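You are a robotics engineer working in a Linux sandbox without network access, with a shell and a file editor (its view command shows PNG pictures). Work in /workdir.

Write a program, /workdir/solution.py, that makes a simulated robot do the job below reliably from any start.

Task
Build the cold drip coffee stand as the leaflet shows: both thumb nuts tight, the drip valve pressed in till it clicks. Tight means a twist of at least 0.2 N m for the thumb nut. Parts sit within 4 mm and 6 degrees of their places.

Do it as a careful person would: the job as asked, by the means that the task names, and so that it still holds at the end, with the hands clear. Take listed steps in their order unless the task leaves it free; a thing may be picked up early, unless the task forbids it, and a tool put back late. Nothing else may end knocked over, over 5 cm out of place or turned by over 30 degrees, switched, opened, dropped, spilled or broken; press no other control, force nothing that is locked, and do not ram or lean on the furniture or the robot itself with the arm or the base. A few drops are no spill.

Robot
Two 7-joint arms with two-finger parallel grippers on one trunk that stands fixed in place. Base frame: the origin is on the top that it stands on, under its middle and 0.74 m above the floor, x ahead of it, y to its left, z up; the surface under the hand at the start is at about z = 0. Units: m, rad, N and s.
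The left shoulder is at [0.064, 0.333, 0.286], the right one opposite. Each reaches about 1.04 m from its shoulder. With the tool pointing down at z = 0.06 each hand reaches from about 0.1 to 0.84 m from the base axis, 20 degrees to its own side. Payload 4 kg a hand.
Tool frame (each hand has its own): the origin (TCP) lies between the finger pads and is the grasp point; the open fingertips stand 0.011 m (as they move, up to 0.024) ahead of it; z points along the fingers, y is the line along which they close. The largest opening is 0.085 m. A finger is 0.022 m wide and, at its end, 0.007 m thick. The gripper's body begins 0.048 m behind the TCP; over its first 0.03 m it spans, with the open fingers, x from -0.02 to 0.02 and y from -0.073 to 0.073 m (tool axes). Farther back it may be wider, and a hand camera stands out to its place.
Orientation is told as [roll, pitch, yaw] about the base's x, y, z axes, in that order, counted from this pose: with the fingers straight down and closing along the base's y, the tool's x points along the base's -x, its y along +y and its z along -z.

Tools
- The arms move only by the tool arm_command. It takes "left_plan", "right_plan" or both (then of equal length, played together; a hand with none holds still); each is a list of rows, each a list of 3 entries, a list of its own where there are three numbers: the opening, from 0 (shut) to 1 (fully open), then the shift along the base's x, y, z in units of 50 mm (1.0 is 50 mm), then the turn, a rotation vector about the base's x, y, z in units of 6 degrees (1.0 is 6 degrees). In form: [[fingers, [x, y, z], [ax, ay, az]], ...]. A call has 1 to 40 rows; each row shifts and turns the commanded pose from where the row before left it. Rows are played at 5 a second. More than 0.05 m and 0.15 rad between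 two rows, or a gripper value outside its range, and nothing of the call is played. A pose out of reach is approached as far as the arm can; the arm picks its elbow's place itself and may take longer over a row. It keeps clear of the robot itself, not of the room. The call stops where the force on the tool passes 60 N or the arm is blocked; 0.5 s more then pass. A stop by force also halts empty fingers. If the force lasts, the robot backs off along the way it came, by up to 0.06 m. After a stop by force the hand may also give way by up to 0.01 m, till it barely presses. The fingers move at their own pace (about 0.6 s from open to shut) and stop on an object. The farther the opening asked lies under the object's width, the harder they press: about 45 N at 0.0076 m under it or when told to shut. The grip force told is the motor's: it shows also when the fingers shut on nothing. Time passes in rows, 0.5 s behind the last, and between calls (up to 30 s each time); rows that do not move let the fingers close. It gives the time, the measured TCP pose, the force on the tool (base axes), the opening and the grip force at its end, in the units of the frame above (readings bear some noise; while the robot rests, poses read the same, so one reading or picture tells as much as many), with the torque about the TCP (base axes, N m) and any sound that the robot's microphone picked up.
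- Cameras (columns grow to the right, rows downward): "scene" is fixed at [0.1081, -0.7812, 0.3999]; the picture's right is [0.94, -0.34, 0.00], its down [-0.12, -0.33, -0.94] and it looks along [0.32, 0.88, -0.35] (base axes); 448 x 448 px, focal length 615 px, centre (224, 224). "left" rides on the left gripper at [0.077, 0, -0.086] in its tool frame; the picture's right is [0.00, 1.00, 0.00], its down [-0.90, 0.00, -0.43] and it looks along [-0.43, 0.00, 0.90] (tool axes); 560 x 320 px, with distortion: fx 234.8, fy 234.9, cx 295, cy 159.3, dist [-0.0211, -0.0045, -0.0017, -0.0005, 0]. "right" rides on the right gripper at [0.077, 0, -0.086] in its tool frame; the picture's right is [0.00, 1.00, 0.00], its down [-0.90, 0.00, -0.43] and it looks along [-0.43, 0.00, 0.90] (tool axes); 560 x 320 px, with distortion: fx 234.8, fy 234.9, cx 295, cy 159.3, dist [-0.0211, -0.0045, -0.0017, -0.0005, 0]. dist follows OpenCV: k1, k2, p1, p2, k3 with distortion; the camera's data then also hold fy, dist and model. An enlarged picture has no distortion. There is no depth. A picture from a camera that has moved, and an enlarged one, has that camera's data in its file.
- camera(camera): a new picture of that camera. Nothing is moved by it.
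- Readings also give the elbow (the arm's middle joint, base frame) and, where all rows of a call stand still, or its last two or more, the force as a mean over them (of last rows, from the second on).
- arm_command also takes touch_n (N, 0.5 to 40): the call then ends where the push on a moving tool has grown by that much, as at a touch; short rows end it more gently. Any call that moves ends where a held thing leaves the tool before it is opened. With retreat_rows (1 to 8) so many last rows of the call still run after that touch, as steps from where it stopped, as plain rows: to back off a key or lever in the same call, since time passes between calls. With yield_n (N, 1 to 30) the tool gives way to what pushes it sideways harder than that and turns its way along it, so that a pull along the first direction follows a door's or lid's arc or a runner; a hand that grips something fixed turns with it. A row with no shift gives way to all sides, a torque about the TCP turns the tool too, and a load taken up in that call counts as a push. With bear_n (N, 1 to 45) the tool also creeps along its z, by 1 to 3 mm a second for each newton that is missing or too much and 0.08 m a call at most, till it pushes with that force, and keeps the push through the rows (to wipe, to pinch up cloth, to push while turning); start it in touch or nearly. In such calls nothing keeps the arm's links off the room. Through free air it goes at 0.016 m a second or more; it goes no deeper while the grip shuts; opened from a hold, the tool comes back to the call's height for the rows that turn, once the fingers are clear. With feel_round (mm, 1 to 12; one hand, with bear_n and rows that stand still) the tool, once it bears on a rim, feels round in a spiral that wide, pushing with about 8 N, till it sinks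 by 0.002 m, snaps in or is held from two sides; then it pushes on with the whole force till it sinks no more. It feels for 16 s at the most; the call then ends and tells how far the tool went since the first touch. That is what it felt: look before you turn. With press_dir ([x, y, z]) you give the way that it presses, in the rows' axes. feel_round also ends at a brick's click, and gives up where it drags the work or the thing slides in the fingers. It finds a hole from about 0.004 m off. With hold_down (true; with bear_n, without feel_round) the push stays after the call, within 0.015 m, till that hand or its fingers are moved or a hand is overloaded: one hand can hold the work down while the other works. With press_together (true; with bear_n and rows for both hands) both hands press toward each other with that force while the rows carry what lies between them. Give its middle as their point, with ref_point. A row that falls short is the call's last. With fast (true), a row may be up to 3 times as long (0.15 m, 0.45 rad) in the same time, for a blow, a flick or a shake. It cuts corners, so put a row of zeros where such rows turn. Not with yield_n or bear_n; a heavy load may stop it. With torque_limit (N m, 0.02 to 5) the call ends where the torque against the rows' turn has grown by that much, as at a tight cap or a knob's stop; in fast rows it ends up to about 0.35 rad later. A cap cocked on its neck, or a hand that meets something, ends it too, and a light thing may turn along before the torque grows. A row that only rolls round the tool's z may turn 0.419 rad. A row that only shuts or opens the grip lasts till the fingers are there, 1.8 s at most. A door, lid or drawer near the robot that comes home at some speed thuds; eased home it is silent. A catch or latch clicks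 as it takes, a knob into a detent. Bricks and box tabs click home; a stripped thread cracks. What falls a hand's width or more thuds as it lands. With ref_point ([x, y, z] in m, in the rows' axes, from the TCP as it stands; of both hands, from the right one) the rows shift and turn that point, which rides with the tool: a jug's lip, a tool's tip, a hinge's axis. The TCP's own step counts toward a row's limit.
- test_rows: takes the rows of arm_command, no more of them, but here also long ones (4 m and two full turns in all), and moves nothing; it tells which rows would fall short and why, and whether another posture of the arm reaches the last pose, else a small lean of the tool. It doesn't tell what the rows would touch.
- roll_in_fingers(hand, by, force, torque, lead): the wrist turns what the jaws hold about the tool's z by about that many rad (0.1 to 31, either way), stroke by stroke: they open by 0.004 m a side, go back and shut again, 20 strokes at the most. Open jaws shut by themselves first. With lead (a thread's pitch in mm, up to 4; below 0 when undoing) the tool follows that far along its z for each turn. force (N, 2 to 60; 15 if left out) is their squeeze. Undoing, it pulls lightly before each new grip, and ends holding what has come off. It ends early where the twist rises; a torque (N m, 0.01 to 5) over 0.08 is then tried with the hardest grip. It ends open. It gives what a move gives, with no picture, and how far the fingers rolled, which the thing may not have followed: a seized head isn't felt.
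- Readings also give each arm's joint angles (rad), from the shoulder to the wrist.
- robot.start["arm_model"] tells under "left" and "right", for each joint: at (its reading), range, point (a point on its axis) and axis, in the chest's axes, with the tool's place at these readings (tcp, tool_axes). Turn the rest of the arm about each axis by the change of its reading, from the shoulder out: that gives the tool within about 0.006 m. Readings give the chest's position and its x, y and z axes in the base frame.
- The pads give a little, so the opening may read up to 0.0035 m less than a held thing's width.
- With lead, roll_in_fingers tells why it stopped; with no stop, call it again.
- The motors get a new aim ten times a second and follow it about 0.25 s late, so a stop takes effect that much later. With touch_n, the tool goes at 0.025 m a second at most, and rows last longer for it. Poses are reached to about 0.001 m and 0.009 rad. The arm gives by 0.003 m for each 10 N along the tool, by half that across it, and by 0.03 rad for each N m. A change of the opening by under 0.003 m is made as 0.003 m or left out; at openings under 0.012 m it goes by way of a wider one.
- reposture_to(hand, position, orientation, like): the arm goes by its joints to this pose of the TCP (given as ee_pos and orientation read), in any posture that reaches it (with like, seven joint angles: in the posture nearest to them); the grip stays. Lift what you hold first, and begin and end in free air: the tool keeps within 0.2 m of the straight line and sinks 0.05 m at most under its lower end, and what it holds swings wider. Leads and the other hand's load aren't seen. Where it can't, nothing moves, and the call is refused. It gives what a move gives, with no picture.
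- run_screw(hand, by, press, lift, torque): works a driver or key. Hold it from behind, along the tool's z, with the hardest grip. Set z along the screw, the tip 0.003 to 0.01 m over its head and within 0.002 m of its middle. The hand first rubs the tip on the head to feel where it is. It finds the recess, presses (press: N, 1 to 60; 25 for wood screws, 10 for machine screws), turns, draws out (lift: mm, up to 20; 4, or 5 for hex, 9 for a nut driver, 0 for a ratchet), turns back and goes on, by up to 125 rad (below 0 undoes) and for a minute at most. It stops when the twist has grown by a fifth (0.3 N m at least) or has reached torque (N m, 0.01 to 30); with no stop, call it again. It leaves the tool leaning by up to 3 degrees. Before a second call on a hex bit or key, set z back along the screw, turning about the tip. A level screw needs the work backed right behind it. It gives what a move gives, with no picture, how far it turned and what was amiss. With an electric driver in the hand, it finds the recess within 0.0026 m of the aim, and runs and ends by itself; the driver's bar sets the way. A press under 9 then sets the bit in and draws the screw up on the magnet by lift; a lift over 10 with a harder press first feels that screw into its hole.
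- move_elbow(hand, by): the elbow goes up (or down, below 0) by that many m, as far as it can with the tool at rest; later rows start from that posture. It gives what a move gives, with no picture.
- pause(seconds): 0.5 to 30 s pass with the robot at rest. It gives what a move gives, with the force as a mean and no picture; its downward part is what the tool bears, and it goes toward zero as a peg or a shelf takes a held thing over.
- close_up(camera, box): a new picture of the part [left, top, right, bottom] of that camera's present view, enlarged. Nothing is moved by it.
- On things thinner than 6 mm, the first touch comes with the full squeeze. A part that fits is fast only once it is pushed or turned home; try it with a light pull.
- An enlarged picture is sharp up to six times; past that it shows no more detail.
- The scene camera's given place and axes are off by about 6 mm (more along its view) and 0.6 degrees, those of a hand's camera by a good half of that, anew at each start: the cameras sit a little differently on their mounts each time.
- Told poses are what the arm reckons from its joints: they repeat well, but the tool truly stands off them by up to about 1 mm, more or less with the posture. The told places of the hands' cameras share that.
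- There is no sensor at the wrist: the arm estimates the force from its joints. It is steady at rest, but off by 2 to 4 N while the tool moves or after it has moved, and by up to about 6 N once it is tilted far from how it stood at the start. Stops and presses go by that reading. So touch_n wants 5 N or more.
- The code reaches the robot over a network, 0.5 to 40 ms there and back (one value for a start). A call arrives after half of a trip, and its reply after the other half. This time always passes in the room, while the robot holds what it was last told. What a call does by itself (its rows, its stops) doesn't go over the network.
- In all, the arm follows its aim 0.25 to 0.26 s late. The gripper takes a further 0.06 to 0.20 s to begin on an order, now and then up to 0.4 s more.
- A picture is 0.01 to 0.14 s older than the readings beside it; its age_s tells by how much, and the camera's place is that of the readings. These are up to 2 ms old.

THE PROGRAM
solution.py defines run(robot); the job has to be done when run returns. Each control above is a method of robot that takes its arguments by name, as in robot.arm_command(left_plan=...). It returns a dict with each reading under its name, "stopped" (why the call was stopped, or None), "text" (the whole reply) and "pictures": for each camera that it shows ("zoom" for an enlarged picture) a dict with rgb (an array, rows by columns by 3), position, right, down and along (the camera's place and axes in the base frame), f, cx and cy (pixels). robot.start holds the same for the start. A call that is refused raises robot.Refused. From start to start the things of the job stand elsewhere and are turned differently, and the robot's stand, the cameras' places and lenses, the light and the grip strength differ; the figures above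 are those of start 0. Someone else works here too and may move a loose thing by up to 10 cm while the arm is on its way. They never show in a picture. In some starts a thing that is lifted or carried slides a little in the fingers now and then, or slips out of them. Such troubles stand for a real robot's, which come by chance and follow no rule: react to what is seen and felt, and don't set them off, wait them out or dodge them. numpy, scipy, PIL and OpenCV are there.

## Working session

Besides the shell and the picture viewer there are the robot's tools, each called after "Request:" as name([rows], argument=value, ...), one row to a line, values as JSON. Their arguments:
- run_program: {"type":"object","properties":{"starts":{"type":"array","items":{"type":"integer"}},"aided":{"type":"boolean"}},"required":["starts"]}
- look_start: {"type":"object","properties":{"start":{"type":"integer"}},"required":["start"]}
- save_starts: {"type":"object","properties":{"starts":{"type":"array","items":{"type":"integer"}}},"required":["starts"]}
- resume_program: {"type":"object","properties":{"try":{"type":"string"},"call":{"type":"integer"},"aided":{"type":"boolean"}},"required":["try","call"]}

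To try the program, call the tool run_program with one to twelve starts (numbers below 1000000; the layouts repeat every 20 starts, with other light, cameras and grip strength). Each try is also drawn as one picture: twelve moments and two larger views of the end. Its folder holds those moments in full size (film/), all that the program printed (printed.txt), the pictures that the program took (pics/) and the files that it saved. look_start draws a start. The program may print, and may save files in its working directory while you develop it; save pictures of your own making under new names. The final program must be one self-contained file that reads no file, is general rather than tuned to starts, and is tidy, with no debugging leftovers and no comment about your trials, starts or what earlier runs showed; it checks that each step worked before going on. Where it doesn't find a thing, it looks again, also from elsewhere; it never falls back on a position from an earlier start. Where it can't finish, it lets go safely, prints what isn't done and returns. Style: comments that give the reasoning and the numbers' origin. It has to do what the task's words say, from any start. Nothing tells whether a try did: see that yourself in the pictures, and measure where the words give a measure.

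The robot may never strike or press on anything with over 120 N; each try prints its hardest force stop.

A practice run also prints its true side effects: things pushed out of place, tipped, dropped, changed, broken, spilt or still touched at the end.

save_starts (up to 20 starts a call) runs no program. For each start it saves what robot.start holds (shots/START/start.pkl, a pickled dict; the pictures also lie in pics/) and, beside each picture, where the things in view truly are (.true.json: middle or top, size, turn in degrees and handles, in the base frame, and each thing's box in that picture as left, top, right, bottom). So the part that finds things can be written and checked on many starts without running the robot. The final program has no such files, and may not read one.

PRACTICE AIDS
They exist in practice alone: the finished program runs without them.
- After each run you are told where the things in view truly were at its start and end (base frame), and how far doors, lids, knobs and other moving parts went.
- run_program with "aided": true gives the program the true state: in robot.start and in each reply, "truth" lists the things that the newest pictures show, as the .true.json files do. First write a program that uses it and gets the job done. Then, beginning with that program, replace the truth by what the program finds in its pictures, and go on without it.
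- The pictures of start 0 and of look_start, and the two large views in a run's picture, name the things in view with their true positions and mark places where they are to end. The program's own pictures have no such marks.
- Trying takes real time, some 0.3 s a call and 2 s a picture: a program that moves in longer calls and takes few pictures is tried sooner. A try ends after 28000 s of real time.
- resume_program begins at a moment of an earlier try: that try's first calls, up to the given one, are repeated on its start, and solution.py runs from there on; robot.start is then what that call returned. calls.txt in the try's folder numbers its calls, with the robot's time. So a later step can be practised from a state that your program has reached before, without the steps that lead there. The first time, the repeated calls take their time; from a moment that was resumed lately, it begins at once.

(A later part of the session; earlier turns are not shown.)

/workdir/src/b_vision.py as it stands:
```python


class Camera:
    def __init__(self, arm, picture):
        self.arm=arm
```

```bash
cd /workdir && ls -la . src tmp runs && cat build.sh && cat src/a_geometry.py
```

```text
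.:
total 72
drwxr-xr-x  9 agent agent  4096 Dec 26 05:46 .
drwxr-xr-x 22 root  root   4096 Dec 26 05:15 ..
drwxr-xr-x  2 agent agent  4096 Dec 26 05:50 __pycache__
-rwxr-xr-x  1 agent agent   165 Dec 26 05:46 build.sh
-rw-r--r--  1 agent agent  1238 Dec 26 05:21 lib0.py
-rw-r--r--  1 agent agent  1390 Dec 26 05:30 meas.py
-rw-r--r--  1 agent agent   840 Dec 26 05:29 mont.py
drwxr-xr-x  2 agent agent  4096 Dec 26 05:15 pics
drwxr-xr-x 21 agent agent  4096 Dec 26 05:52 runs
drwxr-xr-x 22 agent agent  4096 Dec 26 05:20 shots
-rw-r--r--  1 agent agent 18752 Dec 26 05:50 solution.py
drwxr-xr-x  2 agent agent  4096 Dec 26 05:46 src
drwxr-xr-x  3 agent agent  4096 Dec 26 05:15 start0
drwxr-xr-x  2 agent agent  4096 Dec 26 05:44 tmp

runs:
total 84
drwxr-xr-x 21 agent agent 4096 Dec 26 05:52 .
drwxr-xr-x  9 agent agent 4096 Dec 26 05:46 ..
drwxr-xr-x  3 agent agent 4096 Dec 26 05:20 002_start1
drwxr-xr-x  4 agent agent 4096 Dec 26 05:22 003_start0
drwxr-xr-x  4 agent agent 4096 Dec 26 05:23 004_start0
drwxr-xr-x  4 agent agent 4096 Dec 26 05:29 005_start0
drwxr-xr-x  4 agent agent 4096 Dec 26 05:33 006_start0
drwxr-xr-x  4 agent agent 4096 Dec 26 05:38 007_start0
drwxr-xr-x  4 agent agent 4096 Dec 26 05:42 008_start0
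drwxr-xr-x  4 agent agent 4096 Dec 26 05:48 009_start20
drwxr-xr-x  4 agent agent 4096 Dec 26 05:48 009_start21
drwxr-xr-x  4 agent agent 4096 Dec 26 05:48 009_start22
drwxr-xr-x  4 agent agent 4096 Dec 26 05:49 009_start23
drwxr-xr-x  4 agent agent 4096 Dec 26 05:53 010_start24
drwxr-xr-x  4 agent agent 4096 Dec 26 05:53 010_start25
drwxr-xr-x  4 agent agent 4096 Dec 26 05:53 010_start26
drwxr-xr-x  4 agent agent 4096 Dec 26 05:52 010_start27
drwxr-xr-x  4 agent agent 4096 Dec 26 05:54 010_start28
drwxr-xr-x  4 agent agent 4096 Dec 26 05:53 010_start29
drwxr-xr-x  4 agent agent 4096 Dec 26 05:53 010_start30
drwxr-xr-x  4 agent agent 4096 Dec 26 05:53 010_start31

src:
total 36
drwxr-xr-x 2 agent agent 4096 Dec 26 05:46 .
drwxr-xr-x 9 agent agent 4096 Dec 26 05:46 ..
-rw-r--r-- 1 agent agent 8890 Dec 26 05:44 a_geometry.py
-rw-r--r-- 1 agent agent   75 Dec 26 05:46 b_vision.py
-rw-r--r-- 1 agent agent 8012 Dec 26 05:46 c_motion.py
-rw-r--r-- 1 agent agent 1775 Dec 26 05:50 dev_collect.py

tmp:
total 18444
drwxr-xr-x 2 agent agent    4096 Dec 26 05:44 .
drwxr-xr-x 9 agent agent    4096 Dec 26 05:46 ..
-rw-r--r-- 1 agent agent     674 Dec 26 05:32 fk.py
-rw-r--r-- 1 agent agent 4104280 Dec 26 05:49 m.png
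-rw-r--r-- 1 agent agent 1263765 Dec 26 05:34 m2.png
-rw-r--r-- 1 agent agent     471 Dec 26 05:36 mount.py
-rw-r--r-- 1 agent agent 3376398 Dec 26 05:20 ov0.png
-rw-r--r-- 1 agent agent 3309907 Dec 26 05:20 ov1.png
-rw-r--r-- 1 agent agent 3341306 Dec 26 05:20 ov2.png
-rw-r--r-- 1 agent agent 3444979 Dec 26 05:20 ov3.png
-rw-r--r-- 1 agent agent    1255 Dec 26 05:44 t_chain.py
-rw-r--r-- 1 agent agent    1008 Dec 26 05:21 tab.py
-rw-r--r-- 1 agent agent    1803 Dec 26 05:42 tri.py
#!/bin/bash
# usage: build.sh extra1.py ...
cd /workdir; cat src/a_geometry.py src/b_vision.py src/c_motion.py "$@" > solution.py; python3 -m py_compile solution.py
import itertools

import cv2
import numpy as np
from scipy import ndimage
from scipy.spatial.transform import Rotation

MM = 1e-3
DEG = np.pi / 180
UP = np.array([0.0, 0.0, 1.0])
HANDS = ("left", "right")


class Trouble(Exception):
    """A step did not work; the text says what was seen or felt."""


# ----------------------------------------------------------------------------
# Frames (4 x 4 matrices) and solids
# ----------------------------------------------------------------------------

def frame(pos=(0, 0, 0), rot=np.eye(3)):
    T = np.eye(4)
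    T[:3, :3], T[:3, 3] = rot, pos
    return T


def rot_y(a):
    c, s = np.cos(a), np.sin(a)
    return np.array([[c, 0, s], [0, 1, 0], [-s, 0, c]])


def rot_z(a):
    c, s = np.cos(a), np.sin(a)
    return np.array([[c, -s, 0], [s, c, 0], [0, 0, 1]])


def rot_of(vector):
    return Rotation.from_rotvec(vector).as_matrix()


def turn_between(A, B):
    """Rotation vector, in base axes, that takes the axes of A to those of B."""
    return Rotation.from_matrix(B[:3, :3] @ A[:3, :3].T).as_rotvec()


def inverse(T):
    return frame(-T[:3, :3].T @ T[:3, 3], T[:3, :3].T)


def apply(T, points):
    return np.asarray(points) @ T[:3, :3].T + T[:3, 3]


def shifted(T, by):
    return frame(T[:3, 3] + by, T[:3, :3])


def standing(x, y, z=0.0, yaw=0.0):
    return frame((x, y, z), rot_z(yaw))


def yaw_of(T):
    return np.arctan2(T[1, 0], T[0, 0])


def lean_of(T):
    return np.arccos(np.clip(T[2, 2], -1, 1))


def unit(v):
    return v / np.maximum(np.linalg.norm(v, axis=-1, keepdims=True), 1e-12)


class Solid:
    """A rounded rectangle drawn out along z: a box or a cylinder."""

    def __init__(self, pose, half, radius=0.0):
        self.pose, self.half, self.radius = pose, np.array(half, float), radius
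        reach = np.abs(pose[:3, :3]) @ (self.half + [radius, radius, 0])
        self.low, self.high = pose[:3, 3] - reach, pose[:3, 3] + reach

    def moved(self, T):
        return Solid(T @ self.pose, self.half, self.radius)

    def distance(self, points):
        d = np.abs((points - self.pose[:3, 3]) @ self.pose[:3, :3]) - self.half
        side = (np.hypot(np.maximum(d[..., 0], 0), np.maximum(d[..., 1], 0))
                + np.minimum(np.maximum(d[..., 0], d[..., 1]), 0) - self.radius)
        return (np.hypot(np.maximum(side, 0), np.maximum(d[..., 2], 0))
                + np.minimum(np.maximum(side, d[..., 2]), 0))

    def skin(self, step=7 * MM):
        """Points on the surface, closer together than a rod is thick."""
        def span(h):
            return np.linspace(-h, h, int(2 * h / step) + 2)

        hx, hy, hz = self.half
        if self.radius:
            a = np.linspace(0, 2 * np.pi, int(2 * np.pi * self.radius / step) + 5)
            ring = self.radius * np.c_[np.cos(a), np.sin(a)]
            points = [(*p, z) for p in ring for z in span(hz)]
            points += [(*(k * p), z) for p in ring[::2] for k in (0.3, 0.65) for z in (-hz, hz)]
        else:
            grid = np.array(list(itertools.product(span(hx), span(hy), span(hz))))
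            points = grid[np.isclose(np.abs(grid), self.half).any(1)]
        return apply(self.pose, points)


def box(x0, x1, y0, y1, z0, z1):
    """Box between these bounds, in mm."""
    low, high = np.array([x0, y0, z0]) * MM, np.array([x1, y1, z1]) * MM
    return Solid(frame((low + high) / 2), np.abs(high - low) / 2)


def cylinder(r, z0, z1, x=0, y=0):
    """Cylinder along z, in mm."""
    return Solid(frame(np.array([x, y, (z0 + z1) / 2]) * MM), (0, 0, abs(z1 - z0) / 2 * MM), r * MM)


def bar(a, b, half_x=0, half_y=0, radius=0):
    """Bar from a to b, in mm; half_x lies as near the x axis as it can."""
    a, b = np.array(a) * MM, np.array(b) * MM
    z = unit(b - a)
    y = unit(np.cross(z, [1, 1e-6, 0]))
    pose = frame((a + b) / 2, np.c_[np.cross(y, z), y, z])
    return Solid(pose, (half_x * MM, half_y * MM, np.linalg.norm(b - a) / 2), radius * MM)


def gap_between(points, solids, most=0.03):
    """Least distance from the points to the solids; more than `most` is of no interest."""
    low, high = points.min(0) - most, points.max(0) + most
    for solid in solids:
        if (solid.low < high).all() and (solid.high > low).all():
            near = points[((points > solid.low - most) & (points < solid.high + most)).all(1)]
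            if len(near):
                most = min(most, solid.distance(near).min())
            if most <= 0:
                break
    return most


# ----------------------------------------------------------------------------
# The hand and the arm
# ----------------------------------------------------------------------------

FULL_OPEN = 0.085
FINGERS_DOWN = np.diag([-1.0, 1.0, -1.0])       # tool axes at orientation 0, 0, 0


def tool_pose(pos, heading, tilt=0.0):
    """The camera looks toward `heading`; a tilt swings the fingers that way too."""
    return frame(pos, rot_z(heading) @ rot_y(-tilt) @ FINGERS_DOWN)


def fingertip(width):
    """How far the tips stand ahead of the TCP. They swing on links of 57 mm."""
    return min(0.024, np.sqrt(0.05715 ** 2 - (width / 2 - 0.0049) ** 2) - 0.032)


def finger_solids(width):
    w, tip = width / 2 / MM, fingertip(width) / MM
    solids = []
    for s in (1, -1):
        solids += [box(-11, 11, s * w, s * (w + 7.5), tip - 38, tip),
                   box(-9, 9, s * (w + 7), s * (w + 13), tip - 42, tip - 7)]
    return solids


def hand_solids(width):
    """The hand behind its fingers, in the tool frame, as measured in side views of it."""
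    w, tip = width / 2 / MM, fingertip(width) / MM
    solids = [box(-20, 20, -22, 22, -62, -48), box(-20, 20, -42, 42, -98, -62),
              cylinder(38, -215, -98),
              bar((76, 0, -89), (87, 0, -113), 13, 13),        # camera
              bar((38, 0, -122), (73, 0, -108), 5, 6),         # its stalk
              box(37, 77, -46, 46, -168, -135),                # sensor head on the wrist
              box(-53, -30, -15, 15, -124, -83)]               # plug housing
    for s in (1, -1):
        knuckle, heel = (0, s * (w + 8), tip - 43), (0, s * (w + 25), tip - 48)
        top = (0, s * (56 + 0.2 * w), -66 - 0.55 * w)
        solids += [bar((0, s * 13, -68), knuckle, 19, 6), bar(knuckle, heel, 14, 7),
                   bar(heel, top, 14, 8), bar(top, (0, s * 30, -80), 14, 8)]
    return solids


class Chain:
    """An arm as a ball shoulder, an elbow and a ball wrist (true to about 1 cm).

    Angles are counted about +z, +y, +z, +y, +z, +y, +z of the arm stretched upward.
    """

    def __init__(self, start, hand):
        model = start["arm_model"][hand]
        T, points, signs = np.eye(4), [], []
        for i, (point, axis, at) in enumerate(zip(model["point"], model["axis"], model["at"])):
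            point, axis = apply(T, point), T[:3, :3] @ axis
            points.append(point)
            signs.append(np.sign(axis[1 if i % 2 else 2]))
            back = rot_of(-at * unit(axis))
            T = frame(point - back @ point, back) @ T
        heights = [points[1][2], points[3][2], points[5][2], apply(T, model["tcp"])[2]]
        self.upper, self.fore, self.hand = np.diff(heights)
        self.shoulder = np.array([*points[0][:2], heights[0]]) + start["chest position"]
        self.signs = np.array(signs)
        self.low, self.high = np.array(model["range"]).T

    def forward(self, a):
        """Tool pose and elbow for these angles."""
        R = rot_z(a[0]) @ rot_y(a[1]) @ rot_z(a[2])
        elbow = self.shoulder + self.upper * R[:, 2]
        R = R @ rot_y(a[3])
        wrist = elbow + self.fore * R[:, 2]
        R = R @ rot_z(a[4]) @ rot_y(a[5]) @ rot_z(a[6] + np.pi)
        return frame(wrist + self.hand * R[:, 2], R), elbow

    def angles(self, T):
        """Angles with the elbow up; a wrist out of reach is drawn in or pushed out level."""
        d = T[:3, 3] - self.hand * T[:3, 2] - self.shoulder
        span = np.clip(np.linalg.norm(d), 0.2, 0.73)
        out = np.sqrt(max(span ** 2 - d[2] ** 2, 1e-4))
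        u, f = self.upper, self.fore
        bend = np.arccos((span ** 2 - u * u - f * f) / (2 * u * f))
        lean = np.arctan2(out, d[2]) - np.arctan2(f * np.sin(bend), u + f * np.cos(bend))
        swing = np.arctan2(d[1], d[0])
        M = (rot_z(swing) @ rot_y(lean + bend)).T @ T[:3, :3] @ rot_z(np.pi)
        return np.array([swing, lean, 0, bend, np.arctan2(M[1, 2], M[0, 2]),
                         np.arccos(np.clip(M[2, 2], -1, 1)), np.arctan2(M[2, 1], -M[2, 0])])

    def limits(self):
        """The joints' ranges, kept off the stretched elbow and the flipped wrist."""
        low, high = self.low.copy(), self.high.copy()
        low[[0, 3, 4, 5]] = -2.5, 0.35, -2.2, 0.15
        high[[0, 4]] = 2.5, 2.2
        return low, high

    def slack(self, a):
        low, high = self.limits()
        return min((a - low).min(), (high - a).min())
```

```bash
cd /workdir && cat src/b_vision.py src/c_motion.py src/dev_collect.py mont.py meas.py
```

```text
class Camera:
    def __init__(self, arm, picture):
        self.arm=arm


# ----------------------------------------------------------------------------
# Moving an arm
# ----------------------------------------------------------------------------

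# What is fixed, from pictures of the room and with some centimetres to spare: the wall
# ahead with its shelf, the wall to the left, and the post that stands between the arms.
ROOM = [box(780, 900, -1000, 1000, 0, 1200), box(635, 800, -1000, 250, 555, 780),
        box(720, 800, -1000, 250, 450, 560), box(-300, 900, 770, 900, 0, 1200),
        cylinder(50, 0, 75), box(-125, 80, -35, 35, 60, 135),
        bar((0, 0, 100), (-400, 0, 1000), radius=28)]
ROW_SHIFT, ROW_TURN = 0.045, 0.135      # a tenth under what one row may do
LINK_RADIUS = 0.055


def steps_between(A, B, shift, turn):
    """Poses on the straight way from A (left out) to B."""
    d, w = B[:3, 3] - A[:3, 3], turn_between(A, B)
    n = int(max(1, np.ceil(np.linalg.norm(d) / shift), np.ceil(np.linalg.norm(w) / turn)))
    return [frame(A[:3, 3] + d * k / n, rot_of(w * k / n) @ A[:3, :3]) for k in range(1, n + 1)]


class Outline:
    """Points on the hand, and on what it carries, to test poses with."""

    _skins = {}

    def __init__(self, width, load=None):
        key = round(width, 3)
        if key not in self._skins:
            self._skins[key] = [np.vstack([s.skin() for s in solids(key)])
                                for solids in (hand_solids, finger_solids)]
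        self.body, self.fingers = self._skins[key]
        self.points = np.vstack(self._skins[key] + ([] if load is None else [load]))


class Arm:
    def __init__(self, robot, name):
        self.robot, self.name = robot, name
        self.chain = Chain(robot.start, name)
        self.other = None
        self.note(robot.start)
        self.aim = self.pose            # rows count from the commanded pose
        self.opening = self.width
        self.camera = Camera(self, robot.start["pictures"][name])

    def note(self, reply):
        def get(key):
            return np.array(reply[f"{self.name}_{key}"], float)

        turn = Rotation.from_euler("xyz", get("orientation")).as_matrix()
        self.pose = frame(get("ee_pos"), turn @ FINGERS_DOWN)
        self.width = float(get("gripper_width"))
        self.force, self.torque = get("wrist_force"), get("ft_torque")
        self.elbow = get("elbow")
        self.angles = get("joint angles") * self.chain.signs
        return reply

    def solids(self):
        """This arm as it stands, for the other arm to keep clear of."""
        wrist = self.pose[:3, 3] - self.chain.hand * self.pose[:3, 2]
        joints = np.array([self.chain.shoulder, self.elbow, wrist]) / MM
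        links = [bar(a, b, radius=60) for a, b in zip(joints, joints[1:])]
        return links + [self.foot(), cylinder(100, -370, 25).moved(self.pose)]

    def foot(self):
        x, y, z = self.chain.shoulder / MM
        return cylinder(52, 0, z + 50, x, y)

    def gap(self, T, outline, solids, most=0.03):
        """Clearance of hand and forearm at this pose from the solids, the room and the robot."""
        solids = solids + ROOM + self.other.solids()
        body = apply(T, outline.body)
        most = min(most, body[:, 2].min())
        most = gap_between(apply(T, outline.points), solids + [self.foot()], most)
        if most > 0:
            elbow = self.chain.forward(self.chain.angles(T))[1]
            wrist = T[:3, 3] - self.chain.hand * T[:3, 2]
            links = np.vstack([np.linspace(wrist + 0.08 * T[:3, 2], wrist, 4),
                               np.linspace(wrist, elbow, 10)])
            most = gap_between(links, solids, most + LINK_RADIUS) - LINK_RADIUS
        return most

    def slack(self, T):
        """How far the nearest joint is from its end at this pose; below 0 it is out of reach."""
        a = self.chain.angles(T)
        if np.linalg.norm(self.chain.forward(a)[0][:3, 3] - T[:3, 3]) > 1e-4:
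            return -1.0
        return self.chain.slack(a)

    def play(self, poses, opening=None, still=0, **options):
        """Sends the poses as rows, and `still` rows of rest after them."""
        if opening is not None:
            self.opening = float(np.clip(opening, 0, FULL_OPEN))
        grip = min(1.0, self.opening / FULL_OPEN)
        poses = list(poses)
        poses += [poses[-1] if poses else self.aim] * still
        for first in range(0, len(poses), 40):
            rows = []
            for T in poses[first:first + 40]:
                rows.append([grip, ((T[:3, 3] - self.aim[:3, 3]) / 0.05).tolist(),
                             (turn_between(self.aim, T) / (6 * DEG)).tolist()])
                self.aim = T
            reply = self.note(self.robot.arm_command(**{self.name + "_plan": rows}, **options))
            # Poses are reached to 1 mm and 0.009 rad. Well beyond that, the command has
            # been cut short, and the next rows count from where the tool is.
            if reply["stopped"] or self.off(self.aim, 1.6 * MM, 0.02):
                self.aim = self.pose
            if reply["stopped"]:
                break
        return reply

    def off(self, T, shift, turn):
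        return (np.linalg.norm(T[:3, 3] - self.pose[:3, 3]) > shift
                or np.linalg.norm(turn_between(self.pose, T)) > turn)

    def line(self, T, opening=None, speed=0.15, still=0, **options):
        """Straight to T at this speed (m/s; rows are played at 5 a second)."""
        poses = steps_between(self.aim, T, min(speed / 5, ROW_SHIFT), ROW_TURN)
        return self.play(poses, opening, still, **options)

    def grip(self, opening):
        return self.play([], opening, still=2)

    def rise(self, T, height):
        """Joint angles on the way straight up from T, giving way where a joint would end."""
        low, high = self.chain.limits()
        low[:6], high[:6], low[6], high[6] = low[:6] + 0.08, high[:6] - 0.08, -9, 9
        first = self.chain.angles(T)
        low, high = np.minimum(low, first), np.maximum(high, first)
        lift = max(height - T[2, 3], 0.0)
        way = np.array([self.chain.angles(shifted(T, UP * z))
                        for z in np.linspace(0, lift, int(np.ceil(lift / 0.02)) + 1)])
        return np.clip(np.unwrap(way, axis=0), low, high)

    def route(self, goal, outline, solids):
        """A clear way to the goal: up, across by the joints, and down; the lowest that will do."""
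        ends = [self.gap(T, outline, solids) for T in (self.aim, goal)]
        lows = self.aim[2, 3], goal[2, 3]
        levels = [0.0, 0.2, 0.28, 0.34, 0.40, 0.46, 0.52]
        heights = {(max(a, lows[0]), max(b, lows[1])) for a in levels for b in levels}
        for up, down in sorted(heights, key=sum):
            out, back = self.rise(self.aim, up), self.rise(goal, down)[::-1]
            # The last joint cannot pass its ends: count it from where it really stands.
            out[:, 6] += 2 * np.pi * np.round((self.angles[6] - out[0, 6]) / (2 * np.pi))
            change = back[0] - out[-1]
            count = int(np.abs(change * [0.6, 0.7, 0, 0.6, 0.4, 0.4, 0.15]).sum() / 0.02) + 2
            across = np.linspace(out[-1], back[0], count + 1)[1:-1]
            legs = [(across, 0.02), (out[1:], min(0.01, ends[0] - 2 * MM)),
                    (back, min(0.01, ends[1] - 2 * MM))]
            if all(self.gap(self.chain.forward(a)[0], outline, solids, need + MM) >= need
                   for leg, need in legs for a in leg):
                return [[self.chain.forward(a)[0] for a in leg] for leg in (out, across, back)]
        return None

    def follow(self, legs, opening=None):
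        """Plays a route in rows as long as they may be, with the corners kept."""
        poses = [self.aim]
        for leg in legs:
            for k, T in enumerate(leg):
                if k + 1 == len(leg) or len(steps_between(poses[-1], leg[k + 1], ROW_SHIFT, ROW_TURN)) > 1:
                    poses += steps_between(poses[-1], T, ROW_SHIFT, ROW_TURN)
        return self.play(poses[1:], opening, still=2)

import pickle
def run(robot):
    L,R=Arm(robot,'left'),Arm(robot,'right'); L.other=R; R.other=L
    A={'left':L,'right':R}
    truth=robot.start['truth']; data=[]
    base=[t for t in truth if t['name']=='stand base'][0]
    table=[box(-100,800,-700,800,0,240)]
    def go(arm,T):
        assert arm.slack(T)>0,(T,arm.chain.angles(T))
        legs=arm.route(T,Outline(0.085),[box(60,750,-250,350,0,270)])
        r=arm.follow(legs,0.085)
        if arm.off(T,0.003,0.03): print('short',arm.name,T[:3,3],arm.pose[:3,3],r['stopped'],arm.angles,arm.chain.angles(T))
    def shot(arm,tag,boxx=None):
        r=robot.camera(camera=arm.name) if boxx is None else robot.close_up(camera=arm.name,box=boxx)
        p=r['pictures'][arm.name if boxx is None else 'zoom']
        data.append(dict(tag=tag,hand=arm.name,pic=p,pose=arm.pose,angles=arm.angles,truth=r.get('truth')))
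        return p
    park={h:tool_pose((0.26,s*0.50,0.42),-s*90*DEG) for h,s in (('left',1),('right',-1))}
    first=R if R.pose[1,3]<-0.1 else L
    for arm in (L,R): go(arm,park[arm.name])
    for arm,s in ((L,1),(R,-1)):
        for y in ((0.45,0.15) if s>0 else (-0.40,-0.12)):
            go(arm,tool_pose((0.34,y,0.42),-s*90*DEG,-8*DEG))
            shot(arm,'wide'); shot(arm,'zoom',[135,0,455,183])
        B=np.array(base['centre']); 
        for hd in sorted((base['yaw']+k*90+180)%360-180 for k in range(4)):
            hd=hd*DEG; d=np.array([np.cos(hd),np.sin(hd),0])
            T=tool_pose(np.r_[B[:2],0.36]+d*0.02,hd,-12*DEG)
            if arm.slack(T)<0.03 or arm.gap(T,Outline(0.085),[])<0.02: print('skip',hd); continue
            go(arm,T)
            shot(arm,'cal',[145,10,445,181])
        go(arm,park[arm.name])
    pickle.dump(dict(data=data,truth=truth),open('data.pkl','wb'))
import sys,cv2,numpy as np,glob
def mont(files,out,cols=3,scale=1.0,gain=1.0,label=True):
    ims=[cv2.imread(f) if isinstance(f,str) else f for f in files]
    if scale!=1: ims=[cv2.resize(i,None,fx=scale,fy=scale,interpolation=cv2.INTER_AREA if scale<1 else cv2.INTER_CUBIC) for i in ims]
    h=max(i.shape[0] for i in ims); w=max(i.shape[1] for i in ims)
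    rows=(len(ims)+cols-1)//cols
    o=np.zeros((rows*h,cols*w,3),np.uint8)
    for k,i in enumerate(ims):
        i=np.clip(i*gain,0,255).astype(np.uint8)
        if label and isinstance(files[k],str): cv2.putText(i,files[k].split('/')[-1][:-4],(3,14),0,0.5,(0,0,255),1)
        o[k//cols*h:k//cols*h+i.shape[0],k%cols*w:k%cols*w+i.shape[1]]=i
    cv2.imwrite(out,o)
if __name__=='__main__':
    cols=int(sys.argv[1]); sc=float(sys.argv[2]); mont(sys.argv[3:],'tmp/m.png',cols,sc)
import json,cv2,numpy as np
def load(f):
    j=json.load(open(f[:-4]+'.json')); j={k:(np.array(v) if isinstance(v,list) else v) for k,v in j.items()}
    j['rgb']=cv2.imread(f)[...,::-1]; return j
def proj(p,X):
    d=np.array(X)-p['position']; z=d@p['along']
    return np.stack([p['cx']+p['f']*(d@p['right'])/z, p['cy']+p['f']*(d@p['down'])/z],-1)
def rect(p,O,a,b,ar,br,k=4,gain=1.5,step=10):
    """picture resampled in plane O + a*u + b*v ; mm ranges; k px per mm"""
    u=np.arange(ar[0],ar[1],1/k); v=np.arange(br[1],br[0],-1/k)
    X=np.array(O)+u[None,:,None]*1e-3*np.array(a)+v[:,None,None]*1e-3*np.array(b)
    uv=proj(p,X).astype(np.float32)-0.5
    im=cv2.remap(np.ascontiguousarray(p['rgb'][...,::-1]),uv[...,0],uv[...,1],cv2.INTER_CUBIC)
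    im=np.clip(255*(im/255.*gain)**0.7,0,255).astype(np.uint8)
    o=im.copy()
    for x in range(int(np.ceil(ar[0]/step)*step),ar[1],step):
        c=int((x-ar[0])*k); cv2.line(o,(c,0),(c,len(v)),(0,0,255) if x==0 else (255,100,0),1); cv2.putText(im,str(x),(c+1,10),0,0.35,(0,0,255),1);cv2.putText(o,str(x),(c+1,10),0,0.35,(0,0,255),1)
    for y in range(int(np.ceil(br[0]/step)*step),br[1],step):
        c=int((br[1]-y)*k); cv2.line(o,(0,c),(len(u),c),(0,0,255) if y==0 else (255,100,0),1); cv2.putText(im,str(y),(0,c-1),0,0.35,(0,0,255),1); cv2.putText(o,str(y),(0,c-1),0,0.35,(0,0,255),1)
    return cv2.addWeighted(im,0.6,o,0.4,0)
```

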